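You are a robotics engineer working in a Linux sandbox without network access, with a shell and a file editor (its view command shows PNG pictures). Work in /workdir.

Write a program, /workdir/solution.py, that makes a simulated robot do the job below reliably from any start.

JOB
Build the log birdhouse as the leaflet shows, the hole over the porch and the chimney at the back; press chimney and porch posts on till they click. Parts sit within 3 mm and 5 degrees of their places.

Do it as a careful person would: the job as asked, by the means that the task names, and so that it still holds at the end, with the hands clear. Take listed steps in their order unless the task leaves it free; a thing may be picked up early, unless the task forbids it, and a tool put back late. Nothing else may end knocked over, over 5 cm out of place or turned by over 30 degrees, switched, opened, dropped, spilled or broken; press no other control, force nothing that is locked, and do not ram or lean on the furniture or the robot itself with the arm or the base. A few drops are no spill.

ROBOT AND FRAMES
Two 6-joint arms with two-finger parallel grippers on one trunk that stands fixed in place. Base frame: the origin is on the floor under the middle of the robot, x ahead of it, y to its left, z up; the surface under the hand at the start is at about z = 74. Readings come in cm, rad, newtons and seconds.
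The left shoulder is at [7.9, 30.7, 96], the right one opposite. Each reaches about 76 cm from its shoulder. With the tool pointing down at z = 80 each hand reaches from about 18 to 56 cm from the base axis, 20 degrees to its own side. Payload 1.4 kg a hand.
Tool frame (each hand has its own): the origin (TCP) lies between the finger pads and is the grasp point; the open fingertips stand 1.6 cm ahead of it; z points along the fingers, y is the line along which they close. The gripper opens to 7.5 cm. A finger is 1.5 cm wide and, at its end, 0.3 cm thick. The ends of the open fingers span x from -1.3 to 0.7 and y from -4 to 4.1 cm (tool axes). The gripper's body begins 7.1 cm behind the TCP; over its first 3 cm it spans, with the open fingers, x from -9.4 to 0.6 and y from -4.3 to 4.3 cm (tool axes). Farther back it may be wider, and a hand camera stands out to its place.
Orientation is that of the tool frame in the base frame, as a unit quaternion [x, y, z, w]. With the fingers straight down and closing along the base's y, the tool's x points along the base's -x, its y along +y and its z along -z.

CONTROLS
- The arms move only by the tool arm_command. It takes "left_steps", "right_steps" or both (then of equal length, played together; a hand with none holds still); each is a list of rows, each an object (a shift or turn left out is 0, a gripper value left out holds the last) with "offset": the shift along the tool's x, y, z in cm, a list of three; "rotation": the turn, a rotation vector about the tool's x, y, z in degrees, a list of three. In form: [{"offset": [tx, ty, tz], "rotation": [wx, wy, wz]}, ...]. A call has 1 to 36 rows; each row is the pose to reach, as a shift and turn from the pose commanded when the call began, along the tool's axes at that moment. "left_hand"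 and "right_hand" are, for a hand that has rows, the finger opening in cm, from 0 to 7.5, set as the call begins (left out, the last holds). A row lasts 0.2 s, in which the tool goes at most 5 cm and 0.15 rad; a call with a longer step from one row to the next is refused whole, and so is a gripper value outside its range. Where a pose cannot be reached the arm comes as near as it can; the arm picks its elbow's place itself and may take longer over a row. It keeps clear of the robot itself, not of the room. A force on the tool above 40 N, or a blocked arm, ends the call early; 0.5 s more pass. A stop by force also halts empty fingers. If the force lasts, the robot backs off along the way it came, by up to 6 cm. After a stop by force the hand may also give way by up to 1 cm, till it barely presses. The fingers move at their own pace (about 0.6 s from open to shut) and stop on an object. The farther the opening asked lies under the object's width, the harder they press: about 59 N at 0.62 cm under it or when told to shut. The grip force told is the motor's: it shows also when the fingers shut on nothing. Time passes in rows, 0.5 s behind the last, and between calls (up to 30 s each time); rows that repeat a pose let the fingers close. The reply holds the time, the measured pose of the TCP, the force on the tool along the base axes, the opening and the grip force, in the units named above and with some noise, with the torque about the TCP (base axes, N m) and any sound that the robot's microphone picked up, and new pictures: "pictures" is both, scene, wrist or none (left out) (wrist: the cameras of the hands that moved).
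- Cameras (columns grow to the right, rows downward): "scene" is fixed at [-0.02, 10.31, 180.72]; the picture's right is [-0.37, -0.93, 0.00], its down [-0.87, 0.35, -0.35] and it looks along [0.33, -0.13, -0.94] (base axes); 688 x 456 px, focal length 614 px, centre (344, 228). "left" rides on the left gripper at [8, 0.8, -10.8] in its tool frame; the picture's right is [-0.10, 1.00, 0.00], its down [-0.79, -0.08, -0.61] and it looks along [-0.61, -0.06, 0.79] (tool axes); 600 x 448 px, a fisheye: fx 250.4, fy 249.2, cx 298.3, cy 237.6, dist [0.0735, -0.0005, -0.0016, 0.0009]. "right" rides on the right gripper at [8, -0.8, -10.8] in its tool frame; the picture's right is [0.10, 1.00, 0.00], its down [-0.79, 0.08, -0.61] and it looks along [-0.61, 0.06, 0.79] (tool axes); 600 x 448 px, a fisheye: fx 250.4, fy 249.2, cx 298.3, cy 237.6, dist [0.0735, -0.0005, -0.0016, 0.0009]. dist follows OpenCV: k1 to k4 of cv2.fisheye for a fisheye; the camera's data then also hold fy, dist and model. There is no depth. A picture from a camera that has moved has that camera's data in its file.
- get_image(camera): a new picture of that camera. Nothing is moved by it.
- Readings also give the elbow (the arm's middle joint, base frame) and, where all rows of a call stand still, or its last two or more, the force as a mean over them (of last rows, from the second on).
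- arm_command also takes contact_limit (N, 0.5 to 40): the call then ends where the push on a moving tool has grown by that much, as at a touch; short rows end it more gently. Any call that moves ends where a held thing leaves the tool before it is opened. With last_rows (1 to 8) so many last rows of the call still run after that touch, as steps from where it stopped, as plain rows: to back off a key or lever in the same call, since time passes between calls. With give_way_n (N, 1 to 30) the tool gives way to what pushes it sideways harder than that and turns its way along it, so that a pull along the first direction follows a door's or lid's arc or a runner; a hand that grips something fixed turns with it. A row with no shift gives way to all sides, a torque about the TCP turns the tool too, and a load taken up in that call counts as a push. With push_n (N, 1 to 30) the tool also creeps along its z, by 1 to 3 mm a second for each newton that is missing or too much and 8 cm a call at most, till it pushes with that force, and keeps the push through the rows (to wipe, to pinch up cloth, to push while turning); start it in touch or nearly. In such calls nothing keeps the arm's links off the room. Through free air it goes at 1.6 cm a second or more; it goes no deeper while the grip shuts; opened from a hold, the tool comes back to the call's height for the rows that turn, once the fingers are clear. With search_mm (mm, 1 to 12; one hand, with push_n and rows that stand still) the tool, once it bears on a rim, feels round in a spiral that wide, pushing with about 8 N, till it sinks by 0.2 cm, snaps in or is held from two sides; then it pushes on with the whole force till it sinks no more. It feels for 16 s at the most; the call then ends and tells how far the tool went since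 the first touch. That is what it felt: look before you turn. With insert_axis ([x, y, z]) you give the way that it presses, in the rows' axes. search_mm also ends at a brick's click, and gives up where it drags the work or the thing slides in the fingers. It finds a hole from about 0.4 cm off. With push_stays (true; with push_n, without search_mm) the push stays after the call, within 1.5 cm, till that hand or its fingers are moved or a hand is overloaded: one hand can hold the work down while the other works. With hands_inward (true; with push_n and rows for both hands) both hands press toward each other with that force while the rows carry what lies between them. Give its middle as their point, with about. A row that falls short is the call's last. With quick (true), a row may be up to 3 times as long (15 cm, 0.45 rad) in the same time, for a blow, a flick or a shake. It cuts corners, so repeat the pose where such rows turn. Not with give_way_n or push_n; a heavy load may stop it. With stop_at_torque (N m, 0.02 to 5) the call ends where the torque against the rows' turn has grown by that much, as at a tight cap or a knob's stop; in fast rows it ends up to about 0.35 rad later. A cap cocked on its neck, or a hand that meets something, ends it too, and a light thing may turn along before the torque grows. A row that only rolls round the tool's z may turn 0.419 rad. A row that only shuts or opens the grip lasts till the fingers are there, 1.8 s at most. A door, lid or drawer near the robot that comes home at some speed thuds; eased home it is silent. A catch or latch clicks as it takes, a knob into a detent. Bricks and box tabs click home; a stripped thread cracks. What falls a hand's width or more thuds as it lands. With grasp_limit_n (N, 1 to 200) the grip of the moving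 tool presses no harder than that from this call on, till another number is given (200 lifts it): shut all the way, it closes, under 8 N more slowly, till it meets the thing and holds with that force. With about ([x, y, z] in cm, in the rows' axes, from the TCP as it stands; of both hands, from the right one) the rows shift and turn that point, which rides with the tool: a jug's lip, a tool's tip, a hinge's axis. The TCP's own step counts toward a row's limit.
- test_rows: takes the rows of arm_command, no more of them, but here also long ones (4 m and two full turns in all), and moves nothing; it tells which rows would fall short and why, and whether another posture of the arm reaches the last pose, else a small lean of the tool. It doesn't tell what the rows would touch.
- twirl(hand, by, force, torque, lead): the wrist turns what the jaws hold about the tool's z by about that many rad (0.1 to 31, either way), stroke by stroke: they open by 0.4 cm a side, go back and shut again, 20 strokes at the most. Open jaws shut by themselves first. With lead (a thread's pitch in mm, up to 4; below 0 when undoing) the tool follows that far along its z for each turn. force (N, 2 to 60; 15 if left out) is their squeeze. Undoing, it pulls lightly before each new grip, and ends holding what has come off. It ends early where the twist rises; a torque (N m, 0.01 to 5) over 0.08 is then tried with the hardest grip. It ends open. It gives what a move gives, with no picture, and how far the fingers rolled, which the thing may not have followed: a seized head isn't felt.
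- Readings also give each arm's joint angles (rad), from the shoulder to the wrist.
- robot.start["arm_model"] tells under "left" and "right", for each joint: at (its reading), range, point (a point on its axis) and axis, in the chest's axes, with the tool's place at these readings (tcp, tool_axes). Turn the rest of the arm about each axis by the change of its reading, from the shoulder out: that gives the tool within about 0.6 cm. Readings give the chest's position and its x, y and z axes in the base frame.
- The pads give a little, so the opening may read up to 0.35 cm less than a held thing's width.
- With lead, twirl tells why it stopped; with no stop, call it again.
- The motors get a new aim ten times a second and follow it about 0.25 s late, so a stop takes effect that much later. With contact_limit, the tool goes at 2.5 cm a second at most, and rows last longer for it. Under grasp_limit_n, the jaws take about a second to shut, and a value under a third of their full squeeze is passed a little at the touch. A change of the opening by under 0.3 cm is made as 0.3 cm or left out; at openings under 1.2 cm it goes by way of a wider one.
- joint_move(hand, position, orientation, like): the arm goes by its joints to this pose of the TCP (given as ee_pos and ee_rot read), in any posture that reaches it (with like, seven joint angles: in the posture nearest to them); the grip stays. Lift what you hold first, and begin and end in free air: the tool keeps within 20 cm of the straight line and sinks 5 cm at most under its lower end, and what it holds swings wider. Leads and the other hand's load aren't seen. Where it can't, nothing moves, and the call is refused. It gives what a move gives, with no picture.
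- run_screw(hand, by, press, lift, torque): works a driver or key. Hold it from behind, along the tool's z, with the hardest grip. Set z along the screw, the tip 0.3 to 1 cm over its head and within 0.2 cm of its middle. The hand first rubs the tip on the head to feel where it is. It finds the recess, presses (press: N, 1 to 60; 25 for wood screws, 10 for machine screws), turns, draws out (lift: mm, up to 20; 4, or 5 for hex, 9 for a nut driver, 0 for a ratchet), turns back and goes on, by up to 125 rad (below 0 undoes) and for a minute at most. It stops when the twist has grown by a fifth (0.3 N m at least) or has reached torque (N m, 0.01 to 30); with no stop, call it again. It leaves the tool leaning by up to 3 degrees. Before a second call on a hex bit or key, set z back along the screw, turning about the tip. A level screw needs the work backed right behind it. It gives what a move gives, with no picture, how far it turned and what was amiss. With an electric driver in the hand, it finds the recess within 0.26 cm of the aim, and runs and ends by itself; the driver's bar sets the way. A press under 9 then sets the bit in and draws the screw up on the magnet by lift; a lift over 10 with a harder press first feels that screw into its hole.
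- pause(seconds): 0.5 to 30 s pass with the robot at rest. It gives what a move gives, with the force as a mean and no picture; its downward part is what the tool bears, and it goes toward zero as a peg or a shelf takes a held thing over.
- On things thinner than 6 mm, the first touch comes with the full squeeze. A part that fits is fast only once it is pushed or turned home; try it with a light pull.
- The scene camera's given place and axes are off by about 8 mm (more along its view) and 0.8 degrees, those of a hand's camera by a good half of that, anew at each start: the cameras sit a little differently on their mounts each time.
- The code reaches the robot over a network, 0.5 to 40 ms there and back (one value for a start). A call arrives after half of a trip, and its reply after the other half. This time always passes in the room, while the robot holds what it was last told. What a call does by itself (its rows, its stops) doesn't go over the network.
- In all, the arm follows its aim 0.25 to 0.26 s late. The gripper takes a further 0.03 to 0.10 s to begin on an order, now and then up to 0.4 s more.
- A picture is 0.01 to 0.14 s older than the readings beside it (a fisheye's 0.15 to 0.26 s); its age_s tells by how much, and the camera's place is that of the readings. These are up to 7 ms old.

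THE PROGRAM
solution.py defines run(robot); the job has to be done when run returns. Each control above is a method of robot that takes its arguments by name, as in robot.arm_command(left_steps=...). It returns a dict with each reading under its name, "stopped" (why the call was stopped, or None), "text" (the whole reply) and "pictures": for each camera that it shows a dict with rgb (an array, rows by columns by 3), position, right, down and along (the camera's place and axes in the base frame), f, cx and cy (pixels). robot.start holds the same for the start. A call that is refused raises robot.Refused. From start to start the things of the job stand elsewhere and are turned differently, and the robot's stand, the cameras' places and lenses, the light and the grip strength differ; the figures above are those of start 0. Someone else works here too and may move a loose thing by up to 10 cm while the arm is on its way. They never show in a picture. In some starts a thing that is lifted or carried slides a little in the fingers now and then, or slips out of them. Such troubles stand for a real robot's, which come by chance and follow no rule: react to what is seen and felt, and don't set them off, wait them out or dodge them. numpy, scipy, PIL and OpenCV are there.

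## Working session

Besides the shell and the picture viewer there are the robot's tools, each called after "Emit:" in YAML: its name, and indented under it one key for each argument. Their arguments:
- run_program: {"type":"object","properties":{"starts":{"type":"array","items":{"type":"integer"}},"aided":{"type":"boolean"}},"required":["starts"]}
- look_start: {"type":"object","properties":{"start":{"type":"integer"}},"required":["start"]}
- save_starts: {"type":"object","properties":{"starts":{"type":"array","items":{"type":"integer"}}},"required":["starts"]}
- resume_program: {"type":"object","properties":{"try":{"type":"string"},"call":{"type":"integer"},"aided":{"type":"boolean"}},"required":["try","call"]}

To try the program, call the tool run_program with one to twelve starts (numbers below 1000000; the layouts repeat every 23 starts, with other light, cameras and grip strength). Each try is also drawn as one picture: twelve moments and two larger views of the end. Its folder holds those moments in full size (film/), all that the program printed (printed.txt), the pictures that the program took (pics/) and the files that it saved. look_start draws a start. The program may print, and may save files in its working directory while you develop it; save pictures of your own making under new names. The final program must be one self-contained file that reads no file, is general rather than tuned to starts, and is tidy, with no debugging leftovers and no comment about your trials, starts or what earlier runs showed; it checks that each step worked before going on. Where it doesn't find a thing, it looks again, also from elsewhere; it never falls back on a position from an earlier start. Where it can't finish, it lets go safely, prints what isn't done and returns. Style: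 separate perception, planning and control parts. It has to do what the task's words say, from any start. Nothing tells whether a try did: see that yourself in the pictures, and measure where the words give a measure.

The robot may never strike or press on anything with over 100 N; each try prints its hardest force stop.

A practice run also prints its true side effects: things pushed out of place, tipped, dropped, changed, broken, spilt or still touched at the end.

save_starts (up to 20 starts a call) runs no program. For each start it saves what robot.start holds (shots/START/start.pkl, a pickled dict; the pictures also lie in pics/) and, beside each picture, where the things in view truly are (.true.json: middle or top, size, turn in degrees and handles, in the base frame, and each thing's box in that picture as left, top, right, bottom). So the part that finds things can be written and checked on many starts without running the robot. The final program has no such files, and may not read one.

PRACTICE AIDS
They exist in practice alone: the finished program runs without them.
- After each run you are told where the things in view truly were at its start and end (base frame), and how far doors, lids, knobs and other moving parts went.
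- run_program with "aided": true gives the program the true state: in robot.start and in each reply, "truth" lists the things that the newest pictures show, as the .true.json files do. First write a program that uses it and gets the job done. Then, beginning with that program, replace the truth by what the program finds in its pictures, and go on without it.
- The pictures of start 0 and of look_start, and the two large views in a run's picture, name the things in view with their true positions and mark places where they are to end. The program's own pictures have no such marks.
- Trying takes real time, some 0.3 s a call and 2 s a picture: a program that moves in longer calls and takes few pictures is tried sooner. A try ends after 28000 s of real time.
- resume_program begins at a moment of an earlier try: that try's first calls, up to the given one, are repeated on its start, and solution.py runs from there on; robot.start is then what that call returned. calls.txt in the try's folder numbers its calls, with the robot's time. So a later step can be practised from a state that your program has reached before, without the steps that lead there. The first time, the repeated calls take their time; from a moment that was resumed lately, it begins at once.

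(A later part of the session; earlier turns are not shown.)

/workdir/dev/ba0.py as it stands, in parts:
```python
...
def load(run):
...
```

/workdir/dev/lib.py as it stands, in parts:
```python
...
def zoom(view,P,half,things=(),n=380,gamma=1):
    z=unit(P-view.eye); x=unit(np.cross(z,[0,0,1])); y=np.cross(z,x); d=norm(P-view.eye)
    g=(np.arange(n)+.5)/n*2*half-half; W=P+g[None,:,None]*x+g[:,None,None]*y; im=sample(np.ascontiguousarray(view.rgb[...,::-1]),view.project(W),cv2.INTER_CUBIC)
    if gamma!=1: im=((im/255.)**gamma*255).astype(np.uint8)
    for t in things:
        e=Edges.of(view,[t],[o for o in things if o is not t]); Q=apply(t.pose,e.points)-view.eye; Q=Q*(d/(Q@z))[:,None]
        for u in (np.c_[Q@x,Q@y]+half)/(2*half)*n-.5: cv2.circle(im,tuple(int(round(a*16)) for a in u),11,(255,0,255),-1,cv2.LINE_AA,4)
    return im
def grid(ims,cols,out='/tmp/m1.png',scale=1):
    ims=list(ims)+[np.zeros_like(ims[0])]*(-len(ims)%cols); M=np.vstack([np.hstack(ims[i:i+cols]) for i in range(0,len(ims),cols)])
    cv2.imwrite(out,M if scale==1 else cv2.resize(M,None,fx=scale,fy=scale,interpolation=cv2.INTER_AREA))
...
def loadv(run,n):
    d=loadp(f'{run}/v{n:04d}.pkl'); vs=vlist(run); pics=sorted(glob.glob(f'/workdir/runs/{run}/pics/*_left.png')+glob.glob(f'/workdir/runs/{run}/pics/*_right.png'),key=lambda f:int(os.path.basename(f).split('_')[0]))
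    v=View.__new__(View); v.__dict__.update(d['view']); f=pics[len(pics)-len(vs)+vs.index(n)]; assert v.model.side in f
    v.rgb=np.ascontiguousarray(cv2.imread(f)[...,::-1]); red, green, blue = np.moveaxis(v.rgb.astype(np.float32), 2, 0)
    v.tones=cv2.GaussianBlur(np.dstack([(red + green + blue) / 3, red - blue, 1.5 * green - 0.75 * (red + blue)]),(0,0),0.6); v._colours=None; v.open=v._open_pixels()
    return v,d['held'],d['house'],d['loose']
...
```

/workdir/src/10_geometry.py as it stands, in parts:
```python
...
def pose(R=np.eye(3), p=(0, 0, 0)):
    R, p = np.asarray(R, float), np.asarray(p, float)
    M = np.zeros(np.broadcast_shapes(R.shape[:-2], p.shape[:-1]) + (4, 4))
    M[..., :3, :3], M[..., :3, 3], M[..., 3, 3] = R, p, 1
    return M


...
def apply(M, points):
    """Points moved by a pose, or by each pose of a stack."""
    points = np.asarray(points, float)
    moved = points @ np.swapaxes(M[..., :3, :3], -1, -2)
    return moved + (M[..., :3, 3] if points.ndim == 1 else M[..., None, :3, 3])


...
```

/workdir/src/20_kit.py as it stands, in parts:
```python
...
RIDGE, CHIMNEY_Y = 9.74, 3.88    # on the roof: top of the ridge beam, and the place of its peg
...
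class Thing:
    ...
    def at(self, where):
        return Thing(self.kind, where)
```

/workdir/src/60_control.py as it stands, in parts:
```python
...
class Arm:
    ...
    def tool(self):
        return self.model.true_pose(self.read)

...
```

```bash
cd /workdir; cat src/70_job.py
```

```text
# =============================================================================
# The job
# =============================================================================

# The left hand's poses for looking over the table: x, y, z, yaw, pitch, lean. The right hand mirrors them.
SURVEY = [(36, 12, 96, -25, -2, 0), (43, 9, 94, -35, 8, 0), (28, 9, 93, -40, -15, 0), (40, 6, 94, -50, 25, 0),
          (43, 12, 95, 15, 0, -12), (40, 18, 95, -80, 12, -2), (38, 22, 96, -25, 8, 25), (47, 25, 94, -5, 3, 0),
          (30, 26, 92, 0, -20, 0), (41, 40, 95, -10, -5, 0), (41, 37, 96, -70, -10, 0)]
PARK = (27, 37, 100, 0, 0, 0)


def mirrored(model, x, y, z, yaw, pitch, lean):
    return aim((x, y * model.outward, z), yaw * model.outward, pitch, lean * model.outward)


class Builder:
    """Keeps track of the house and the loose parts, and builds seat by seat."""

    def __init__(self, robot):
        arms = [Arm(robot, side) for side in SIDES]
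        self.arms, self.models = {arm.model: arm for arm in arms}, [arm.model for arm in arms]
        self.start_views = [View(arm.model, robot.start, robot.start["pictures"][arm.side]) for arm in arms]
        self.floor, self.built, self.loose, self.ground = None, {}, [], None
        self.sited, self.house_moved = False, False
        self.leads, self.failed, self.attempt = [], [], None

    @property
    def house(self):
        return [self.floor, *self.built.values()] if self.floor else []

    @property
    def room(self):
        return Room(self.house + self.loose, self.ground, self.failed)

    @property
    def todo(self):
        return [seat for seat in SEATS if seat not in self.built]

    @property
    def missing(self):
        at_hand = self.loose + [arm.held for arm in self.arms.values() if arm.held]
        return Counter(seat.kind for seat in self.todo) - Counter(thing.kind for thing in at_hand)

    def move_house(self, floor_pose):
        for thing in self.built.values():
            thing.pose = floor_pose @ inverse(self.floor.pose) @ thing.pose
        self.floor.pose = floor_pose

    # ---- Getting about ------------------------------------------------------

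    def try_travel(self, arm, tool, opening=None):
        """Takes one hand to a pose by a clear way, with the other one parked; False if there is none."""
        for other in self.arms.values():
            if other is not arm:
                self.park(other)
        return self._travel(arm, tool, opening)

    def _travel(self, arm, tool, opening):
        balls = hand_outline(arm.model, max(arm.opening, opening or 0), arm.held)
        route = plan_route(arm.model, self.room, balls, arm.tool, tool)
        if route is None or not arm.can_follow(route):
            return False
        arm.parked = False
        arm.follow(route, opening)
        return True

    def travel(self, arm, tool, opening=None):
        if not self.try_travel(arm, tool, opening):
            raise Trouble(f"the {arm.side} hand has no clear way")

    def park(self, arm, opening=None):
        if not arm.parked and not self._travel(arm, mirrored(arm.model, *PARK), opening):
            raise Trouble(f"the {arm.side} hand has no clear way back")
        arm.parked = True

    # ---- Looking ------------------------------------------------------------

    def survey(self, offset=0.0):
        """Views of the whole table from both hands."""
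        views = []
        for model, arm in self.arms.items():
            for row in SURVEY:
                tools = raised(shift(offset, offset) @ mirrored(model, *row), np.array([0.0, 4.0, 8.0]))
                clear = Room(self.room.things).clearance(tools, hand_outline(model, WIDEST))[:, 0] > 1.5
                tools = tools[clear & (model.angles_for(tools)[1] > 0)]
                if len(tools) and self.try_travel(arm, tools[0], WIDEST):
                    views.append(arm.look())
        return views

    def look_at(self, place, distance=24, count=2):
        """Views of a place from different directions, by the arm that is better placed."""
        for model in sorted(self.models, key=lambda m: norm(place - m.base) + 8 * self.arms[m].parked
                            + 50 * bool(self.arms[m].held)):
            arm, views, tools = self.arms[model], [], look_poses(model, self.room, place, distance)
            for tool in tools[:60]:
                eye = (tool @ model.mount())[:3, 3]
                fresh = all(unit(eye - place) @ unit(view.eye - place) < 0.88 for view in views)
                if fresh and len(views) < count and self.try_travel(arm, tool, None if arm.held else WIDEST):
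                    views.append(arm.look())
            if views:
                return views
        return []

    def get_bearings(self):
        """Calibrates both arms on the kit and finds all its parts."""
        information = []
        for view in self.start_views:
            self.park(self.arms[view.model], opening=2.5)
            information.append(measure_mount(view.model, [view, self.arms[view.model].look()]))
        measured = [model.errors.copy() for model in self.models]
        for offset in (0.0, -2.0, 2.0):
            for model, errors in zip(self.models, measured):
                model.errors = errors.copy()
            views = self.survey(offset)
            self.floor = Calibration(self.models, information).run(views)
            if self.floor:
                return self.search(views)
        raise Trouble("the birdhouse floor was not found")

    def search(self, views):
        """Finds the parts that are not accounted for, looking closer wherever there is a sign of one."""
        leads, self.leads, visited, first = self.leads, [], [], self.ground is None
        for _ in range(10):
            places = list(leads)
            if views:
                found, doubtful = find_parts(views, self.missing, self.room.things)
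                self.loose += found
                ground = Ground(views, self.room.things)
                self.ground = ground if first else self.ground
                places += likely_places(ground, doubtful, self.missing, self.room.things) if self.missing else []
            places = [place for place in places if all(norm(place - other) > 7 for other in visited)]
            if not self.missing or not places:
                return
            visited.append(places[0])
            fresh = self.look_at(places[0], 28 if self.missing[ROOF] else 22)
            self.forget_moved(fresh)
            views = views + fresh

    def search_everywhere(self):
        views = self.survey(np.random.default_rng(len(self.failed)).uniform(-2, 2))
        self.forget_moved(views)
        self.search(views)
        for seat in self.open_seats():
            if self.missing[seat.kind]:
                raise Trouble(f"a {seat.kind.name} is not found")

    def forget_moved(self, views):
        """Strikes the loose parts that the views do not show where they were."""
        for thing in list(self.loose):
            others = self.room.without(thing).things
            near = [view for view in best_views(views, thing, others, 2) if norm(view.eye - thing.middle) < 35]
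            fit = Fit(near, [thing], others, ON_TABLE * (0.3, 0.3, 1, 1, 1, 0.3), restarts=6)
            if fit.count > 0.12 * len(thing.shape.points) and fit.support < 0.45:
                self.loose.remove(thing)

    def check_surroundings(self, view, but=None):
        """Notices loose parts that are no longer where they were."""
        things = self.room.things
        for thing in self.loose:
            if thing is not but and has_gone(view, thing, [other for other in things if other is not thing]):
                self.lose(thing)

    def lose(self, thing):
        self.loose.remove(thing)
        raise Lost(f"a {thing.kind.name} is not where it was", thing.middle)

    def locate_house(self, view, others=()):
        """The floor's pose as this view shows it."""
        fit = sight_house(view, self.house, self.loose + list(others))
        if fit.support < 0.5:
            raise HouseMoved("the house does not look as expected")
        self.move_house(level(self.floor.at(fit.pose)))
        return fit.pose

    def find_house(self):
        """Looks for the house from afar, after it has been moved."""
        for distance in (30, 36):
            for view in self.look_at(self.floor.pose[:3, 3] + (0, 0, 3), distance):
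                fit = refind_house(view, self.house, self.loose)
                if fit:
                    self.house_moved = False
                    return self.move_house(level(self.floor.at(fit.pose)))
        raise Trouble("the house is not found again")

    # ---- Handling parts -----------------------------------------------------

    def grasp(self, arm, tool, width):
        """Comes down on a grip from above and shuts the fingers."""
        arm.glide(raised(tool, 1.8), step=0.6)
        arm.learn_lag()
        arm.glide(raised(tool, 0.6))
        arm.learn_lag()
        arm.glide(tool)
        arm.set_opening(0)
        return arm.opening > 0.55 * min(width, 2.0) and arm.opening < width + 0.35

    def pick(self, thing, hold):
        """Looks at a loose part once more, then takes it up."""
        arm, self.attempt = self.arms[hold.model], hold
        self.travel(arm, raised(hold.tool, HOVER), hold.opening)
        view = arm.look()
        self.check_surroundings(view, but=thing)
        fit = sight_part(view, hold.thing, self.room.without(thing).things)
        if fit.support < 0.5:
            self.lose(thing)
        thing.pose = level(thing.at(fit.pose))
        distance, angle = gap(fit.pose, hold.thing.pose)
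        if distance > 1.0 or angle > 8 * DEG:
            raise Changed(f"the {thing.kind.name} lies otherwise than planned for")
        tool = fit.pose @ hold.grip
        if not self.grasp(arm, tool, hold.width):
            arm.set_opening(hold.opening)
            arm.glide(raised(tool, HOVER), step=1)
            self.failed.append(hold)
            self.lose(thing)
        self.loose.remove(thing)
        arm.held, arm.grip_width = thing.at(inverse(hold.grip)), arm.opening
        arm.glide(raised(tool, HOVER), step=0.8)
        return arm

    def see_held(self, arm, view):
        """The part in the hand, where this view shows it."""
        fit = sight_held(view, arm.held)
        if fit.support < 0.45:
            raise Trouble(f"the {arm.held.kind.name} is not seen in the hand")
        arm.held.pose = inverse(view.tool) @ fit.pose
        return arm.held.at(fit.pose)

    def set_down(self, arm, hold):
        """Puts the held part on the table and sees where it has come to lie."""
        self.attempt = hold
        self.travel(arm, raised(hold.tool, HOVER))
        view = arm.look()
        self.check_surroundings(view)
        tool = hold.tool
        if arm.held.kind in LOGS + GABLES and hold.width > 1.5:
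            tool = hold.thing.pose @ inverse(self.see_held(arm, view).pose) @ view.tool
        arm.glide(raised(tool, 1.0), step=0.6)
        arm.learn_lag()
        arm.glide(raised(tool, -0.05))
        arm.set_opening(hold.opening)
        arm.held = None
        arm.glide(raised(tool, HOVER), step=0.8)
        fit = sight_part(arm.look(), hold.thing, self.room.things)
        if fit.support < 0.6:
            raise Lost(f"the {hold.thing.kind.name} did not stay where it was put", hold.thing.middle)
        self.loose.append(hold.thing.at(level(hold.thing.at(fit.pose))))

    def put_down(self, arm):
        hold = plan_put_down(arm.model, self.room, arm.held, arm.grip_width + 0.12, arm.tool)
        if hold is None:
            raise Trouble(f"there is no place to put down the {arm.held.kind.name}")
        self.set_down(arm, hold)

    def carry_out(self, move):
        self.set_down(self.pick(move.thing, move.take), move.give)

    # ---- Bringing the floor within reach --------------------------------------

    def prepare_site(self):
        """Slides the floor to where the arms reach all the seats, once what is in the way has been put aside."""
        for _ in range(6):
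            choice = choose_site(self.models, self.room, self.house, self.todo)
            if choice is None:
                raise Trouble("there is no place where the arms reach all round the house")
            site, movers = choice
            swept = [self.floor.at(where) for where in floor_way(self.floor.pose, site)]
            for thing in movers:
                room = self.room.with_(*house_before(last_seat(thing.kind), site))
                move = plan_stopover(self.models, room, thing, find_holds(self.models, self.room, thing), {}, swept)
                if move:
                    self.carry_out(move)
            if gap(site, self.floor.pose)[0] < 0.01 and gap(site, self.floor.pose)[1] < 0.01:
                self.sited = True
                return
            way = floor_way(self.floor.pose, site)
            if not any(in_floors_way(way, thing, spare=0.3) for thing in self.loose):
                self.slide_floor(site)
        raise Trouble("the floor could not be brought within reach")

    def slide_floor(self, site):
        hold, way = plan_slide(self.models, self.room, self.house, site)
        if hold is None:
            raise Trouble("no hand gets at a dowel of the floor")
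        self.attempt = hold
        arm, rise = self.arms[hold.model], TABLE + DOWEL_TOP + 1.5 - hold.tool[Z, 3] + 1.5
        self.travel(arm, raised(hold.tool, rise), hold.opening)
        view = arm.look()
        self.check_surroundings(view)
        seen = self.locate_house(view)
        gripped = self.grasp(arm, seen @ hold.grip, hold.width)
        if gripped:
            arm.slide(floor_way(self.floor.pose, way[-1], 30) @ inverse(self.floor.pose) @ raised(seen, 0.05) @ hold.grip)
            self.move_house(level(self.floor.at(arm.tool @ inverse(hold.grip))))
        arm.set_opening(hold.opening)
        arm.glide(raised(arm.tool, rise), step=0.8)
        self.locate_house(arm.look())

    # ---- Building -----------------------------------------------------------

    def open_seats(self):
        """The seats of the leaflet's first step that is not done."""
        return next(seats for seats in ([seat for seat in step if seat not in self.built] for step in LEAFLET) if seats)

    def fill(self, seats):
        """Makes the next move toward filling one of the seats."""
        for seat in seats:
            candidates = [thing for thing in self.loose if thing.kind is seat.kind]
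            move, final = plan_delivery(self.models, self.room, candidates, seat.on(self.floor.pose), seat.entry + 2.2)
            if final:
                return self.insert(self.pick(move.thing, move.take), seat, move.give)
            if move:
                return self.carry_out(move)
        self.make_way(seats[0])

    def make_way(self, seat):
        """Moves a loose part that keeps the hands from a seat or from its part; failing that, the house."""
        goal = seat.on(self.floor.pose)
        tests = [(goal, lambda room: firm_holds(self.models, room, goal, seat.entry + 2.2))]
        tests += [(thing, lambda room, thing=thing: find_holds(self.models, room, thing))
                  for thing in self.loose if thing.kind is seat.kind]
        for target, is_free in tests:
            move = None if is_free(self.room) else plan_unblocking(self.models, self.room, self.loose, target, is_free)
            if move:
                return self.carry_out(move)
        self.sited = False
        raise Trouble(f"there is no way to bring a {seat.kind.name} to its place")

    def hand_over(self, arm):
        """Goes on with a part that is still in the hand after a setback: to its seat, or else to the table."""
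        self.see_held(arm, arm.look())
        for seat in (seat for seat in self.open_seats() if self.sited and seat.kind is arm.held.kind):
            hold = hold_as_it_is(arm.model, self.room, arm.held, arm.grip_width + 0.12, seat.on(self.floor.pose),
                                 seat.entry + 2.2)
            if hold and not self.room.reluctance(arm.model, hold.tool):
                return self.insert(arm, seat, hold)
        self.put_down(arm)

    def take_aim(self, arm, seat, place):
        """Where the held part should go and where it is, from one picture of both the part and the house."""
        view = arm.look()
        part = self.see_held(arm, view)
        floor_pose = self.locate_house(view, [part])
        house = [thing.at(floor_pose @ inverse(self.floor.pose) @ thing.pose) for thing in self.house]
        bearer = house.pop(self.house.index(self.built.get(seat.bearer, self.floor)))
        return sight_closely(view, bearer, house + [part]) @ place, part

    def line_up(self, arm, seat, place, planned):
        """Brings the held part just over its dowels or peg; returns the tool pose that seats it."""
        tool = planned
        for height in (1.0, 0.6, 0.6, 0.6):
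            tool, before = self.take_aim(arm, seat, place)[0] @ inverse(arm.held.pose), tool
            distance, angle = gap(tool, before)
            if height < 1 and distance < 0.25 and angle < 1.5 * DEG:
                break
            if distance > 0.8 or angle > 4 * DEG:
                if not hold_as_it_is(arm.model, self.room, arm.held, arm.grip_width, seat.on(self.floor.pose), seat.entry):
                    raise Trouble(f"the {seat.kind.name} has slid too far in the hand")
                arm.glide(raised(tool, seat.entry + 1.6))
            arm.glide(raised(tool, seat.entry + height + 0.3))
            arm.learn_lag()
            arm.glide(raised(tool, seat.entry + height))
        arm.settle(raised(tool, seat.entry + 0.3))
        return tool

    def thread(self, arm, seat, place, tool):
        """Lowers the lined-up part to its seat, and looks on the way whether it has gone on at both ends."""
        height = max(seat.entry - 1.0, 0.0)
        arm.glide(raised(tool, height), step=0.2)
        goal, part = self.take_aim(arm, seat, place)
        aside, above = misfit(part, goal)
        if aside > 0.3 or above > height + 0.45:
            return False
        tool = pose(p=goal[:3, 3] - part.pose[:3, 3]) @ arm.tool
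        arm.glide(raised(tool, -0.15), step=0.5)
        return arm.tool[Z, 3] < tool[Z, 3] + 0.45

    def press_on(self, arm, seat, place, tool):
        """Presses the lined-up part onto its peg till it clicks."""
        arm.glide(raised(tool, seat.entry - 0.4), step=0.2)
        return arm.press_down(25)

    def insert(self, arm, seat, hold):
        """Puts the held part on its seat, lets go and checks that it sits."""
        self.attempt = hold
        bearer_pose = self.floor.pose @ seat.bearer.pose if seat.bearer else self.floor.pose
        place, tool = inverse(bearer_pose) @ hold.thing.pose, hold.tool
        self.travel(arm, raised(tool, seat.entry + 2.2))
        for _ in range(5):
            tool = self.line_up(arm, seat, place, tool)
            if (self.press_on if seat.clicks else self.thread)(arm, seat, place, tool):
                break
            arm.glide(raised(tool, seat.entry + 1.6))
        else:
            raise Trouble(f"the {seat.kind.name} does not go on")
        arm.set_opening(hold.opening)
        arm.held = None
        self.built[seat] = seat.on(self.floor.pose)
        arm.glide(raised(tool, seat.entry + 2.2), step=1.0)
        self.check_seat(arm.look(), seat)

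    def check_seat(self, view, seat):
        """Makes sure that a part sits where it belongs."""
        part = self.built[seat]
        floor_pose = self.locate_house(view)
        house = [thing.at(floor_pose @ inverse(self.floor.pose) @ thing.pose) for thing in self.house if thing is not part]
        fit = Fit([view], [seat.on(floor_pose)], house, PLAY * (2, 2, 4, 8, 8, 4), MEDIUM, restarts=6)
        aside, above = misfit(part.at(fit.pose), seat.on(floor_pose).pose)
        self.note(seat, fit, aside, above)
        if seat is ROOF_SEAT and fit.support > 0.5:
            part.pose = self.floor.pose @ inverse(floor_pose) @ fit.pose

    def note(self, *a):
        pass

    def step(self):
        """Does the one thing that is due."""
        self.attempt = None
        holder = next((arm for arm in self.arms.values() if arm.held), None)
        if self.house_moved:
            self.find_house()
        elif holder:
            self.hand_over(holder)
        elif self.leads:
            self.search([])
        elif any(self.missing[seat.kind] for seat in self.open_seats()):
            self.search_everywhere()
        elif not self.sited:
            self.prepare_site()
        else:
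            self.fill(self.open_seats())

    def recover(self, trouble):
        """Gets the hands clear after a setback and notes what has to be looked into."""
        if isinstance(trouble, Lost):
            self.leads.append(trouble.place)
        elif isinstance(trouble, HouseMoved):
            self.house_moved = True
        elif self.attempt and not isinstance(trouble, Changed):
            self.failed.append(self.attempt)
        for arm in self.arms.values():
            if not arm.parked:
                self.get_clear(arm)

    def get_clear(self, arm):
        """Lifts a hand straight up out of the work, and notices if it has lost its part."""
        arm.stand_still()
        if arm.held and not arm.grips_something:
            self.leads.append(np.r_[apply(arm.tool, arm.held.middle)[:2], TABLE + 1])
            arm.held = None
        elif not arm.held and arm.squeezes:
            arm.set_opening(arm.opening + 1.2)
        tools = raised(arm.tool, np.arange(0, 13.0))
        tools = tools[np.cumprod(arm.model.angles_for(tools)[1] > 0) > 0]
        if len(tools):
            clear = self.room.clearance(tools, hand_outline(arm.model, arm.opening, arm.held))[:, 0]
            arm.glide(tools[np.argmax(np.minimum(clear, 1.4) + 0.001 * np.minimum(tools[:, Z, 3], TABLE + 9))], step=0.6)

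    def build(self):
        self.get_bearings()
        setbacks = 0
        while self.todo and setbacks < 8:
            try:
                left = len(self.todo)
                self.step()
                setbacks *= len(self.todo) == left
            except Trouble as trouble:
                print(f"Setback: {trouble}.")
                setbacks += 1
                with contextlib.suppress(Trouble):
                    self.recover(trouble)

    def finish(self):
        """Puts down whatever a hand still holds and takes the hands away."""
        for arm in self.arms.values():
            if arm.held:
                with contextlib.suppress(Trouble):
                    self.put_down(arm)
            with contextlib.suppress(Trouble):
                self.park(arm)


def run(robot):
    builder = Builder(robot)
    try:
        builder.build()
    except Trouble as trouble:
        print(f"Stopped: {trouble}.")
    builder.finish()
    left = Counter(seat.kind.name for seat in builder.todo)
    print("Not in place: " + ", ".join(f"{count} x {name}" for name, count in left.items()) if left
          else "The birdhouse is built.")
```

```bash
cd /workdir; tail -n +1 runs/019_start1/log.txt | awk -F'[][ ]' '$2>=584 && $2<=660' | cut -c1-260
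```

```text
[584 806s]    cmd right 2 {'right_hand': 3.5} w 3.54 F [-0.4, -0.8, 0.0]  
[585 808s]      glide miss [ 0.4   0.28  0.2   0.5  -0.61 -0.09] F [-1.9, -1.1, -0.6]
[586 808s]    look right [46.28 -2.94 98.39]
[586 808s]    house sup 0.77/611 [-0.05  0.07 -0.01 -0.12  0.23  0.54] 0.3s
[586 808s]    misfit [ 0.07 -0.03]
[586 808s]    SEAT 16 sup 0.80/436 [ 0.07 -0.03] [ 0.12  0.04 -0.06 -0.1  -0.04  0.08]
[586 808s] STEP 17
[586 808s]  pick chimney left [57.  41.2] pitch 42 w2.5/4.2 c0.3
[590 817s]    cmd left 17 {'left_hand': 4.18} w 4.2 F [-0.5, -0.5, 0.4]  
[591 817s]    look left [56.3  41.57 79.22]
[591 817s]    part chimney sup 0.68/146 [-0.31  0.06  0.28 -0.17 -0.19 -1.15] 0.0s
[592 819s]      glide miss [ 0.07 -0.05  0.01  0.14  0.44  0.23] F [-1.4, 0.0, -0.1]
[593 820s]      glide miss [-0.13 -0.08  0.11 -0.05  0.06  0.06] F [-1.1, -0.2, 0.4]
[594 822s]      glide miss [ 0.06  0.08 -0.03  0.02  0.15 -0.06] F [-1.9, 0.2, 0.8]
[595 823s]    cmd left 2 {'left_hand': 0.0} w 2.28 F [0.8, -0.2, -0.3]  
[596 825s]      glide miss [ 0.05  0.04 -0.2  -0.2  -0.3  -0.21] F [1.2, 0.5, -0.6]
[596 825s]  set_down left [ 33. -21.] pitch 42 w2.5/4.2 c0.1
[600 837s]    look left [ 32.42 -19.96  79.37]
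[601 839s]      glide miss [ 0.02  0.11  0.14  0.19  0.24 -0.16] F [-1.1, 0.5, 0.5]
[602 841s]      glide miss [ 0.01 -0.21  0.07  0.06 -0.28 -0.26] F [0.1, -0.9, 1.8]
[603 842s]    cmd left 2 {'left_hand': 4.18} w 4.18 F [0.2, -0.1, 0.3]  
[604 844s]      glide miss [-0.06 -0.18 -0.35  0.1  -0.21  0.16] F [0.5, -0.4, -1.2]
[605 844s]    look left [ 32.53 -20.5   78.99]
[605 844s]    part chimney sup 0.78/146 [ 0.04 -0.21  0.14 -0.18 -0.1   0.78] 0.0s
[605 844s] STEP 17
[605 844s]  pick chimney right [ 33.  -21.2] pitch -33 w2.5/4.2 c0.4
[609 857s]    cmd right 26 {'right_hand': 4.2} w 4.24 F [-0.4, 0.0, 0.6]  
[610 857s]    look right [ 32.93 -21.    79.45]
[610 857s]    part chimney sup 0.64/109 [-0.    0.11  0.15  0.02 -0.   -0.82] 0.0s
[611 858s]      glide miss [ 0.11 -0.01  0.15 -0.07  0.29  0.28] F [-0.4, -0.7, 1.4]
[612 860s]      glide miss [ 0.05  0.03 -0.17  0.25 -0.28 -0.12] F [0.5, 0.1, 0.3]
[613 861s]      glide miss [-0.06 -0.01  0.01 -0.18 -0.03 -0.04] F [0.0, -0.9, 1.5]
[614 862s]    cmd right 2 {'right_hand': 0.0} w 2.36 F [0.3, -0.7, 0.4]  
[615 864s]      glide miss [-0.1  -0.03 -0.02 -0.15 -0.04 -0.13] F [1.4, 1.3, -0.7]
[615 864s]  insert 17 right [50.1 -2.2] pitch 55 w2.5/4.2 c0.1
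[618 872s]    look right [49.55 -2.44 98.5 ]
[618 872s]    held sup 0.86/36 [ 0.29 -0.03  0.17 -0.02 -0.39 -0.11] 0.1s
[618 872s]    house sup 0.61/246 [-0.02 -0.19  0.03 -0.09 -0.03 -0.29] 0.2s
[619 874s]      glide miss [ 0.14 -0.05  0.08 -0.04  0.24  0.2 ] F [-0.7, 0.4, -0.2]
[620 875s]      glide miss [ 0.05 -0.06 -0.15 -0.   -0.12 -0.06] F [0.5, -0.2, 0.0]
[621 875s]    look right [49.49 -2.51 97.55]
[621 875s]    held sup 0.87/41 [-0.04  0.01 -0.01  0.02 -0.11  0.1 ] 0.1s
[621 875s]    house sup 0.57/252 [-0.1   0.15  0.12 -0.11 -0.04  0.19] 0.2s
[627 880s]      settle 6 [ 0.05  0.11  0.17  0.19 -0.1  -0.01]
[628 881s]      glide miss [ 0.14  0.16  0.46  0.36 -0.24 -0.06] F [0.7, -0.4, 1.4]
[629 899s]    cmd right 8 {'push_n': 25, 'search_mm': 3, 'insert_axis': [0.8310183283647709, -0.054333577874223, 0.5535850433648001]} w 2.36 F [-0.9, -0.3, 8.6]  the right tool went since the first touch: [-0.29, -0.1, -0.07]
[630 901s]      glide miss [-0.95 -0.58 -2.02 -2.74  4.01  0.83] F [0.6, 0.8, 0.5]
[631 901s]    look right [48.37 -2.87 96.33]
[631 901s]    held sup 0.85/41 [ 0.09  0.   -0.03 -0.02 -0.08  0.13] 0.1s
[631 901s]    house sup 0.44/261 [ 0.18 -0.18  0.35 -0.06 -0.21 -1.04] 0.2s
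[631 901s] TROUBLE HouseMoved the house does not look as expected
[633 904s]      glide miss [-0.85 -0.68 -2.35 -3.43  4.87  0.66] F [-0.1, 0.1, -1.0]
[633 904s] STEP 17
[633 904s]  look_at [43.9  -3.73 77.  ] (30,)
[637 912s]    cmd left 17 {'left_hand': 7.5} w 7.48 F [-0.8, 1.2, -1.2]  
[638 912s]    look left [43.16  4.7  92.58]
[640 916s]    cmd left 16 {'left_hand': 7.5} w 7.48 F [0.5, -0.2, 0.4]  
[641 916s]    look left [34.97 -3.66 92.55]
[641 916s]  look_at [43.9  -3.73 77.  ] (36,)
[643 924s]    cmd left 25 {'left_hand': 7.5} w 7.48 F [-0.5, 1.1, 0.2]  
[644 924s]    look left [33.16 -2.79 97.98]
[646 926s]    cmd left 8 {'left_hand': 7.5} w 7.48 F [0.2, 0.3, 0.8]  
[647 926s]    look left [39.78  7.58 97.26]
[647 926s] TROUBLE Trouble the house is not found again
[649 930s]      glide miss [-0.14  0.05 -0.1   0.1   0.05 -0.  ] F [1.2, 0.1, -0.2]
[649 930s] STEP 17
[649 930s]  look_at [43.9  -3.73 77.  ] (30,)
[651 938s]    cmd left 34 {'left_hand': 7.5} w 7.48 F [-1.4, 0.0, -0.1]  
[652 938s]    look left [43.14  4.75 92.63]
[654 941s]    cmd left 16 {'left_hand': 7.5} w 7.48 F [-0.4, -0.2, 1.0]  
[655 941s]    look left [35.05 -3.66 92.48]
[655 941s]  look_at [43.9  -3.73 77.  ] (36,)
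[657 949s]    cmd left 25 {'left_hand': 7.5} w 7.48 F [0.8, -1.1, 0.1]  
[658 949s]    look left [33.18 -2.61 97.96]
[660 951s]    cmd left 8 {'left_hand': 7.5} w 7.48 F [0.6, -0.1, 0.4]  
```

```bash
cd /workdir; grep -nE "STEP|TROUBLE|SEAT|find|site|pick|set_down" runs/019_start3/log.txt | cut -c1-200 | head -90
```

```text
49:[74 74s]   find 22 views 4 found 14 doubt [] 6.2s
50:[74 74s]   find 22 views 9 found 20 doubt [] 12.4s
51:[74 74s] STEP 0
52:[74 74s]   site [ 50.54 -14.38] -82 -> (array([ 44., -14.]), -82, ['long plain log']) 11.7s
53:[74 74s]  pick long plain log left [ 27.5 -11.1] pitch 20 w2.0/3.7 c0.2
62:[84 120s]  set_down left [ 26.7 -11. ] pitch 20 w2.0/3.7 c0.2
83:[105 151s]   site [ 44.33 -14.17] -83 -> (array([ 44.33, -14.17]), -83, ['long plain log']) 8.5s
84:[105 151s]  pick long plain log left [ 26.7 -11.2] pitch 20 w2.0/3.7 c0.2
93:[115 177s]  set_down left [ 26.7 -11. ] pitch 20 w2.0/3.7 c0.2
102:[123 184s] STEP 0
103:[123 184s]  pick long plain log right [ 33.8 -41.9] pitch 15 w2.0/3.7 c0.2
133:[150 227s]    SEAT 0 sup 0.77/172 [ 0.07 -0.09] [ 0.04 -0.05  0.05  0.08 -0.17 -0.18]
134:[150 227s] STEP 1
135:[150 227s]  pick long plain log right [31.4  3.3] pitch 15 w2.0/3.7 c0.2
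165:[172 261s]    SEAT 1 sup 0.95/174 [ 0.03 -0.07] [ 0.01  0.02  0.1   0.37 -0.09 -0.08]
166:[172 261s] STEP 2
167:[172 261s]  pick short plain log right [ 48.  -31.2] pitch 20 w2.0/3.7 c0.1
197:[195 295s]    SEAT 2 sup 0.93/167 [ 0.09 -0.08] [ 0.05 -0.06  0.03  0.08 -0.59  0.05]
198:[195 295s] STEP 3
199:[195 295s]  pick short plain log right [ 33.1 -30.8] pitch 15 w2.0/3.7 c0.2
288:[268 400s] TROUBLE Trouble the short plain log does not go on
290:[270 402s] STEP 3
293:[271 402s]  set_down right [ 41.7 -28.5] pitch 7 w2.0/3.7 c0.1
302:[279 412s] STEP 3
303:[279 412s]  pick short plain log right [ 41.8 -28.4] pitch 40 w2.0/3.7 c0.3
393:[348 526s] TROUBLE Trouble the short plain log does not go on
395:[350 528s] STEP 3
398:[351 528s]  set_down right [ 54.2 -28.5] pitch 40 w2.0/3.7 c0.1
407:[359 539s] STEP 3
408:[359 539s]  pick short plain log right [ 28.7 -46.8] pitch -0 w2.0/3.7 c0.1
458:[405 602s] TROUBLE Trouble the right arm stopped: out of reach
459:[407 604s] STEP 3
462:[408 604s]  set_down right [ 34.2 -28.5] pitch -5 w2.0/3.7 c0.1
468:[416 615s] STEP 3
469:[416 615s]  pick short plain log left [53.6  5.2] pitch 45 w2.0/3.7 c0.1
560:[499 710s] TROUBLE Trouble the short plain log does not go on
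562:[501 712s] STEP 3
565:[502 712s]  set_down left [49.2  4. ] pitch 30 w2.0/3.7 c0.2
574:[510 722s] STEP 3
575:[510 722s]  pick short plain log right [ 54.3 -28.4] pitch 20 w2.0/3.7 c0.1
637:[556 795s]    SEAT 3 sup 0.73/168 [0.1  0.42] [-0.09  0.02  0.51  0.23 -0.98  0.47]
638:[556 795s] STEP 4
639:[556 795s]  pick long plain log right [ 26.8 -11.1] pitch 15 w2.0/3.7 c0.3
701:[606 868s]    SEAT 4 sup 0.80/175 [0.04 0.95] [ 0.   -0.    0.82  2.53  0.54  0.33]
702:[606 868s] STEP 5
703:[606 868s]  pick long plain log left [54.9  9.4] pitch 30 w2.0/3.7 c0.2
749:[648 930s]    SEAT 5 sup 0.92/182 [0.08 0.1 ] [-0.03  0.03  0.33  0.57  0.23 -0.4 ]
750:[648 930s] STEP 6
751:[648 930s]  pick short green log right [ 31.6 -53.4] pitch 15 w2.0/3.7 c0.2
781:[672 966s]    SEAT 6 sup 0.91/168 [ 0.06 -0.06] [ 0.03 -0.05  0.27  0.24 -1.08  0.06]
782:[672 966s] STEP 7
783:[672 966s]  pick short green log right [ 32. -37.] pitch 15 w2.0/3.7 c0.2
873:[744 1069s] TROUBLE Trouble the short green log does not go on
875:[746 1071s] STEP 7
878:[747 1071s]  set_down right [29.2 -3.5] pitch 6 w2.0/3.7 c0.1
887:[755 1082s] STEP 7
888:[755 1082s]  pick short green log right [29.2 -3.4] pitch 30 w2.0/3.7 c0.2
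978:[827 1183s] TROUBLE Trouble the short green log does not go on
980:[829 1185s] STEP 7
983:[830 1185s]  set_down right [ 54.2 -26. ] pitch 30 w2.0/3.7 c0.1
992:[838 1196s] STEP 7
993:[838 1196s]  pick short green log right [ 54.3 -26. ] pitch 15 w2.0/3.7 c0.1
1039:[874 1243s]    SEAT 7 sup 0.80/168 [0.06 0.71] [ 0.02 -0.04  0.75  0.74 -3.34 -0.18]
1040:[874 1243s] STEP 8
1041:[874 1243s]  pick long green log right [35.   9.9] pitch 20 w2.0/3.7 c0.3
1087:[909 1292s]    SEAT 8 sup 0.83/183 [0.05 0.79] [-0.01 -0.03  0.73  4.01  0.81  0.31]
1088:[909 1292s] STEP 9
1089:[909 1292s]  pick long green log left [52.4 15.4] pitch 35 w2.0/3.7 c0.1
1102:[922 1315s] TROUBLE HouseMoved the house does not look as expected
1104:[924 1318s] STEP 9
1110:[932 1331s] STEP 9
1117:[938 1342s] TROUBLE HouseMoved the house does not look as expected
1119:[940 1345s] STEP 9
1125:[948 1358s] STEP 9
1132:[954 1369s] TROUBLE HouseMoved the house does not look as expected
1134:[956 1372s] STEP 9
1140:[964 1385s] STEP 9
1147:[970 1396s] TROUBLE HouseMoved the house does not look as expected
1149:[972 1398s] STEP 9
1155:[980 1412s] STEP 9
1162:[986 1423s] TROUBLE HouseMoved the house does not look as expected
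1164:[988 1425s] STEP 9
1170:[996 1439s] STEP 9
1177:[1002 1449s] TROUBLE HouseMoved the house does not look as expected
1179:[1004 1452s] STEP 9
1185:[1012 1466s] STEP 9
1192:[1018 1476s] TROUBLE HouseMoved the house does not look as expected
1194:[1020 1479s] STEP 9
1200:[1028 1492s] STEP 9
1207:[1034 1503s] TROUBLE HouseMoved the house does not look as expected
```

```bash
cd /workdir; sed -n 103,225p runs/019_start3/log.txt | grep -v "glide miss" | cut -c1-200; cat > /tmp/t.py <<'E'
from lib import *
import pickle
t=pickle.load(open('/workdir/runs/019_start3/'+sorted(os.path.basename(f) for f in glob.glob('/workdir/runs/019_start3/t02*.pkl'))[2],'rb'))
print(type(t)); 
for k,v in (t.items() if isinstance(t,dict) else enumerate(t)): print(k,str(v)[:260])
E
./py /tmp/t.py | head -30
```

```text
[123 184s]  pick long plain log right [ 33.8 -41.9] pitch 15 w2.0/3.7 c0.2
[127 194s]    cmd right 11 {'right_hand': 3.7} w 3.65 F [0.4, 0.3, -0.2]  
[128 194s]    look right [ 33.45 -41.8   79.54]
[128 194s]    part long plain log sup 0.77/207 [ 0.14 -0.02 -0.11 -0.02 -0.17 -0.04] 0.0s
[132 200s]    cmd right 2 {'right_hand': 0.0} w 1.89 F [-0.9, -0.3, -0.6]  
[133 201s]  insert 0 right [ 50.9 -13.4] pitch 15 w2.0/3.7 c0.7
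[136 207s]    look right [ 50.84 -13.69  88.52]
[136 207s]    held sup 0.75/144 [ 0.1   0.07 -0.04  0.31  0.9   0.22] 0.5s
[136 207s]    house sup 0.82/524 [ 0.09 -0.04  0.14  0.03 -0.14  0.07] 0.0s
[139 210s]    look right [ 51.06 -13.58  87.52]
[139 210s]    held sup 0.75/145 [-0.03 -0.   -0.01  0.13 -0.   -0.1 ] 0.5s
[139 210s]    house sup 0.84/520 [ 0.04 -0.02  0.15  0.08 -0.17 -0.05] 0.0s
[144 215s]      settle 5 [ 0.02  0.03  0.05  0.03 -0.17 -0.15]
[146 217s]    look right [ 51.1  -13.54  85.54]
[146 217s]    held sup 0.84/145 [-0.02  0.01 -0.01 -0.01 -0.17  0.08] 0.1s
[146 217s]    house sup 0.86/514 [-0.06  0.11  0.16  0.05 -0.16  0.15] 0.0s
[146 217s]    misfit [0.09 7.77]
[148 224s]    cmd right 2 {'right_hand': 3.7} w 3.69 F [1.4, 0.6, -0.2]  
[150 227s]    look right [ 51.25 -13.48  88.77]
[150 227s]    house sup 0.85/809 [ 0.07 -0.1   0.13  0.1  -0.11 -0.11] 0.1s
[150 227s]    misfit [ 0.07 -0.09]
[150 227s]    SEAT 0 sup 0.77/172 [ 0.07 -0.09] [ 0.04 -0.05  0.05  0.08 -0.17 -0.18]
[150 227s] STEP 1
[150 227s]  pick long plain log right [31.4  3.3] pitch 15 w2.0/3.7 c0.2
[152 233s]    cmd right 22 {'right_hand': 3.7} w 3.69 F [0.0, -0.3, 0.5]  
[153 233s]    look right [31.11  3.13 79.71]
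[153 233s]    part long plain log sup 0.94/207 [ 0.02  0.07 -0.09  0.06 -0.39  0.03] 0.0s
[157 238s]    cmd right 2 {'right_hand': 0.0} w 1.89 F [-0.3, -0.9, -0.2]  
[158 240s]  insert 1 right [ 42.7 -14.4] pitch 15 w2.0/3.7 c0.5
[161 245s]    look right [ 42.67 -14.72  88.63]
[161 245s]    held sup 0.87/146 [ 0.09  0.03 -0.18  0.11 -0.01  0.17] 0.1s
[161 245s]    house sup 0.71/640 [-0.03  0.06  0.07  0.01  0.13  0.  ] 0.4s
[164 248s]    look right [ 42.66 -14.58  87.24]
[164 248s]    held sup 0.86/142 [ 0.03  0.04  0.    0.08  0.1  -0.03] 0.1s
[164 248s]    house sup 0.70/630 [-0.03  0.01  0.03 -0.12  0.24  0.11] 0.3s
[166 250s]      settle 2 [-0.    0.01  0.01  0.06 -0.2   0.02]
[168 253s]    look right [ 42.71 -14.48  85.3 ]
[168 253s]    held sup 0.87/143 [-0.01 -0.01  0.02 -0.06 -0.06 -0.03] 0.1s
[168 253s]    house sup 0.68/621 [-0.01  0.03  0.08 -0.07  0.19  0.05] 0.4s
[168 253s]    misfit [0.03 7.71]
[170 258s]    cmd right 2 {'right_hand': 3.7} w 3.69 F [-0.7, -0.8, 0.6]  
[172 261s]    look right [ 42.75 -14.45  88.38]
[172 261s]    house sup 0.77/926 [ 0.07 -0.04  0.2   0.04 -0.05 -0.05] 0.5s
[172 261s]    misfit [ 0.03 -0.07]
[172 261s]    SEAT 1 sup 0.95/174 [ 0.03 -0.07] [ 0.01  0.02  0.1   0.37 -0.09 -0.08]
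[172 261s] STEP 2
[172 261s]  pick short plain log right [ 48.  -31.2] pitch 20 w2.0/3.7 c0.1
[174 268s]    cmd right 27 {'right_hand': 3.7} w 3.69 F [-0.2, 0.7, 0.3]  
[175 268s]    look right [ 47.5  -31.03  79.5 ]
[175 268s]    part short plain log sup 0.93/191 [ 0.15 -0.08 -0.07 -0.1  -0.41 -0.11] 0.0s
[179 274s]    cmd right 2 {'right_hand': 0.0} w 1.89 F [0.2, -0.1, 1.4]  
[180 275s]  insert 2 right [ 47.5 -19.3] pitch 20 w2.0/3.7 c0.1
[183 278s]    look right [ 47.1  -19.27  88.44]
[183 278s]    held sup 0.87/130 [-0.08 -0.01 -0.03  0.31 -0.19  0.15] 0.1s
[183 278s]    house sup 0.79/690 [-0.03 -0.01  0.15 -0.17  0.   -0.09] 0.4s
[186 281s]    look right [ 46.93 -19.39  87.38]
[186 281s]    held sup 0.89/130 [ 0.01  0.01 -0.01  0.03 -0.    0.11] 0.0s
[186 281s]    house sup 0.78/690 [ 0.01 -0.01  0.13 -0.19 -0.07 -0.13] 0.4s
[189 284s]      settle 3 [ 0.02  0.02  0.02 -0.01 -0.26 -0.13]
[191 286s]    look right [ 47.   -19.4   85.72]
[191 286s]    held sup 0.87/131 [-0.06 -0.    0.01  0.03 -0.06 -0.12] 0.1s
[191 286s]    house sup 0.73/672 [ 0.02 -0.01  0.14 -0.18 -0.19 -0.02] 0.4s
[191 286s]    misfit [0.12 7.05]
[193 292s]    cmd right 2 {'right_hand': 3.7} w 3.69 F [-1.0, 0.5, 0.5]  
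[195 295s]    look right [ 47.06 -19.42  88.66]
[195 295s]    house sup 0.75/890 [-0.07  0.02  0.15 -0.09 -0.07 -0.02] 0.5s
[195 295s]    misfit [ 0.09 -0.08]
[195 295s]    SEAT 2 sup 0.93/167 [ 0.09 -0.08] [ 0.05 -0.06  0.03  0.08 -0.59  0.05]
[195 295s] STEP 3
[195 295s]  pick short plain log right [ 33.1 -30.8] pitch 15 w2.0/3.7 c0.2
[197 298s]    cmd right 11 {'right_hand': 3.7} w 3.69 F [1.0, -0.6, -0.6]  
[198 298s]    look right [ 32.75 -30.85  79.46]
[198 298s]    part short plain log sup 0.95/191 [ 0.14 -0.01 -0.07  0.01 -0.4   0.02] 0.0s
[202 304s]    cmd right 2 {'right_hand': 0.0} w 1.89 F [-0.7, 0.5, 0.8]  
[203 305s]  insert 3 right [46.1 -8.4] pitch 15 w2.0/3.7 c0.2
[206 309s]    look right [45.83 -8.44 88.62]
[206 309s]    held sup 0.90/133 [-0.1  -0.    0.01  0.15 -0.14  0.33] 0.0s
[206 309s]    house sup 0.71/662 [ 0.02  0.12  0.12 -0.04  0.02 -0.02] 0.4s
[209 312s]    look right [45.71 -8.32 87.57]
[209 312s]    held sup 0.89/135 [ 0.03  0.01  0.05  0.14 -0.03  0.09] 0.0s
[209 312s]    house sup 0.73/649 [-0.04  0.07  0.06  0.11  0.09  0.18] 0.3s
[215 317s]      settle 6 [0.15 0.07 0.14 0.3  0.12 0.03]
[217 320s]    look right [45.77 -8.25 86.12]
[217 320s]    held sup 0.84/135 [ 0.02 -0.01 -0.05  0.08 -1.12 -0.05] 0.1s
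[217 320s]    house sup 0.76/634 [ 0.06 -0.24  0.03 -0.12 -0.03 -0.39] 0.3s
[217 320s]    misfit [0.28 7.57]
[219 322s]    look right [45.79 -8.19 87.99]
[219 322s]    held sup 0.88/135 [ 0.    0.01 -0.    0.1   0.19 -0.1 ] 0.0s
<class 'list'>
0 {'name': 'birdhouse floor', 'centre': [44.7, -13.8, 79.4], 'size': [17.0, 19.2, 10.8], 'yaw': -83.0, 'tilt': 0, 'foot_top_z': [74.0, 84.8]}
1 {'name': 'long plain log', 'centre': [27.3, -10.8, 75.0], 'size': [15.6, 2.0, 2.0], 'yaw': 90.0, 'tilt': 0, 'foot_top_z': [74.0, 76.0]}
2 {'name': 'long plain log', 'centre': [54.9, -1.3, 75.0], 'size': [15.6, 2.0, 2.0], 'yaw': 2.0, 'tilt': 0, 'foot_top_z': [74.0, 76.0]}
3 {'name': 'short plain log', 'centre': [46.3, -7.8, 85.2], 'size': [13.0, 2.0, 2.0], 'yaw': 8.0, 'tilt': 1, 'foot_top_z': [84.2, 86.3]}
4 {'name': 'short plain log', 'centre': [47.7, -19.1, 77.7], 'size': [13.0, 2.0, 2.0], 'yaw': 7.0, 'tilt': 2, 'foot_top_z': [76.6, 78.7]}
5 {'name': 'long plain log', 'centre': [43.0, -14.0, 76.6], 'size': [15.6, 2.0, 2.0], 'yaw': 97.0, 'tilt': 0, 'foot_top_z': [75.6, 77.6]}
6 {'name': 'long plain log', 'centre': [55.3, 5.4, 75.0], 'size': [15.6, 2.0, 2.0], 'yaw': -3.0, 'tilt': 0, 'foot_top_z': [74.0, 76.0]}
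7 {'name': 'short green log', 'centre': [32.5, -36.6, 75.0], 'size': [13.0, 2.0, 2.0], 'yaw': -11.0, 'tilt': 0, 'foot_top_z': [74.0, 76.0]}
8 {'name': 'short green log', 'centre': [32.1, -52.9, 75.0], 'size': [13.0, 2.0, 2.0], 'yaw': -9.0, 'tilt': 0, 'foot_top_z': [74.0, 76.0]}
9 {'name': 'long green log', 'centre': [35.4, 10.1, 75.0], 'size': [15.6, 2.0, 2.0], 'yaw': 0.0, 'tilt': 0, 'foot_top_z': [74.0, 76.0]}
10 {'name': 'long green log', 'centre': [52.6, 15.6, 75.0], 'size': [15.6, 2.0, 2.0], 'yaw': -9.0, 'tilt': 0, 'foot_top_z': [74.0, 76.0]}
11 {'name': 'short plain log', 'centre': [51.5, -14.3, 76.9], 'size': [13.0, 2.0, 2.0], 'yaw': 97.0, 'tilt': 2, 'foot_top_z': [75.6, 78.1]}
12 {'name': 'short plain log', 'centre': [29.2, -46.4, 75.0], 'size': [13.0, 2.0, 2.0], 'yaw': 165.0, 'tilt': 0, 'foot_top_z': [74.0, 76.0]}
13 {'name': 'long plain log', 'centre': [32.9, 15.1, 75.0], 'size': [15.6, 2.0, 2.0], 'yaw': 2.0, 'tilt': 0, 'foot_top_z': [74.0, 76.0]}
14 {'name': 'long plain log', 'centre': [55.2, 9.7, 75.0], 'size': [15.6, 2.0, 2.0], 'yaw': 2.0, 'tilt': 0, 'foot_top_z': [74.0, 76.0]}
15 {'name': 'gable with a hole', 'centre': [31.7, 19.7, 77.7], 'size': [15.6, 1.6, 7.3], 'yaw': 1.0, 'tilt': 0, 'foot_top_z': [74.0, 81.3]}
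```

```bash
cd /workdir; cat > /tmp/t.py <<'E'
from lib import *
import pickle
run='019_start1'; ims=[]
for n in (621,631):
    v,held,house,loose=loadv(run,n)
    part=held.at(v.tool@held.pose)
    ims.append(cv2.resize(v.rgb[...,::-1],(760,567),interpolation=cv2.INTER_CUBIC))
    ims.append(cv2.resize(zoom(v,part.pose[:3,3],4,[part]+house[-3:],n=567),(760,567)))
    t=pickle.load(open(f'/workdir/runs/{run}/t{n:04d}.pkl','rb'))
    print([x for x in t if x['name'] in('chimney','roof')], part.pose[:3,3], apply(house[-1].pose,np.array([0,CHIMNEY_Y,RIDGE])))
grid(ims,2)
E
./py /tmp/t.py; cat dev/cal.py dev/calall.sh
```

```text
[] [50.18 -2.38 95.04] [50.13 -2.35 92.9 ]
[] [48.89 -2.84 93.81] [50.03 -2.18 92.9 ]
from lib import *
def calibrate(run,verbose=True):
    d=pickle.load(open(f'/workdir/runs/{run}/data.pkl','rb')); st=d['start']; t0=time.process_time()
    models={h:ArmModel(st,h) for h in SIDES}; info=[]
    for h,m in models.items():
        V=[View(m,st,st['pictures'][h])]+[View(m,x['read'],x['pic']) for x in d['D'] if x['h']==h and x['tag']=='fing']
        info.append(measure_mount(m,V))
    cal=Calibration(models.values(),info); floor=None; views=[]; sup=[]
    views=[View(models[x['h']],x['read'],x['pic']) for x in d['D'] if x['tag']=='sv']
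    floor=cal.start_on_floor(views); sup=[sum(s[0].model is m for s in cal.sightings) for m in models.values()]
    t1=time.process_time()
    things,_=find_parts(views,Counter({k:k.count for k in LOGS}),[floor]); [register(v,[floor]+things) for v in views]; cal.refine(views,[floor]+[t for t in things if t.support>.6],(3,3,2)); t2=time.process_time()
    things,leads=find_parts(views,Counter({k:k.count for k in PARTS}),[floor]); cal.refine(views,[floor]+[t for t in things if t.kind in LOGS+GABLES],(3,2,2)); t3=time.process_time()
    if verbose:
        print(run,np.array(sup),'times',np.diff([t0,t1,t2,t3]))
        print('  ',' '.join('%s(%.0f,%.0f %.2f)'%(''.join(w[0] for w in t.kind.name.split()),*t.middle[:2],t.support) for t in things if t.support<.75 or t.kind not in LOGS),len(things))
        print('   leads',[(t.kind.name,*t.middle[:2].round().tolist(),round(float(t.support),2)) for t in leads[:3]],'peg',[round(float(peg_evidence(views,t,[])),2) for t in things if t.kind is ROOF],'hole',[round(float(entrance_evidence(views,t,[o for o in things if o is not t])),2) for t in things if t.kind in GABLES])
        A=[];B=[];Yw=[]
        for t in st['truth']:
            c=np.array(t['centre']); o=min([floor]+things,key=lambda o:norm(o.middle[:2]-c[:2]))
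            if norm(o.middle[:2]-c[:2])>2 or o.kind.name not in t['name']: print('   MISSED',t['name'],c); continue
            A.append(o.middle[:2]);B.append(c[:2])
        A=np.array(A);B=np.array(B); a=A-A.mean(0); b=B-B.mean(0); th=np.arctan2((a[:,0]*b[:,1]-a[:,1]*b[:,0]).sum(),(a*b).sum())
        print('   resid',(a@turn(Z,th)[:2,:2].T-b).std(0),'wobble',np.abs([v.wobble/WOBBLE for v in views]).max().round(1))
        0 and print('   ',*[np.r_[m.errors[12:15],np.degrees(m.errors[15:])] for m in models.values()])
    pickle.dump(dict(errors={h:m.errors for h,m in models.items()},things=[(t.kind.name,t.pose) for t in [floor]+things],wobble=[v.wobble for v in views]),open(f'/workdir/runs/{run}/cal.pkl','wb'))
    return d,models,views,floor,things,cal
def loadcal(run):
    d=pickle.load(open(f'/workdir/runs/{run}/data.pkl','rb')); st=d['start']; c=pickle.load(open(f'/workdir/runs/{run}/cal.pkl','rb')); models={h:ArmModel(st,h) for h in SIDES}
    for h in SIDES: models[h].errors=c['errors'][h]
    views=[View(models[x['h']],x['read'],x['pic']) for x in d['D'] if x['tag']=='sv']
    for v,w in zip(views,c['wobble']): v.wobble=w; v.place()
    K={k.name:k for k in PARTS+[FLOOR]}
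    return d,models,views,[Thing(K[n],p) for n,p in c['things']]
if __name__=='__main__':
    for r in sys.argv[1:]: calibrate(r)
def loadclose(run,models):
    out=pickle.load(open(f'/workdir/runs/{run}/close.pkl','rb'))
    for o in out:
        v=View.__new__(View); v.__dict__.update(o['state']); v.model=models[o['side']]; v._colours=None
        red,green,blue=np.moveaxis(v.rgb.astype(np.float32),2,0); v.tones=cv2.GaussianBlur(np.dstack([(red+green+blue)/3,red-blue,1.5*green-0.75*(red+blue)]),(0,0),0.6); o['view']=v
    return out
cd /workdir/dev; ../py cal.py 010_start{0,1,2,3} 011_start{4,6,7,8} > /tmp/o1 2>&1 & ../py cal.py 010_start{5,10,13,20} 011_start{9,11,12,14} > /tmp/o2 2>&1; wait; cat /tmp/o1 /tmp/o2
```

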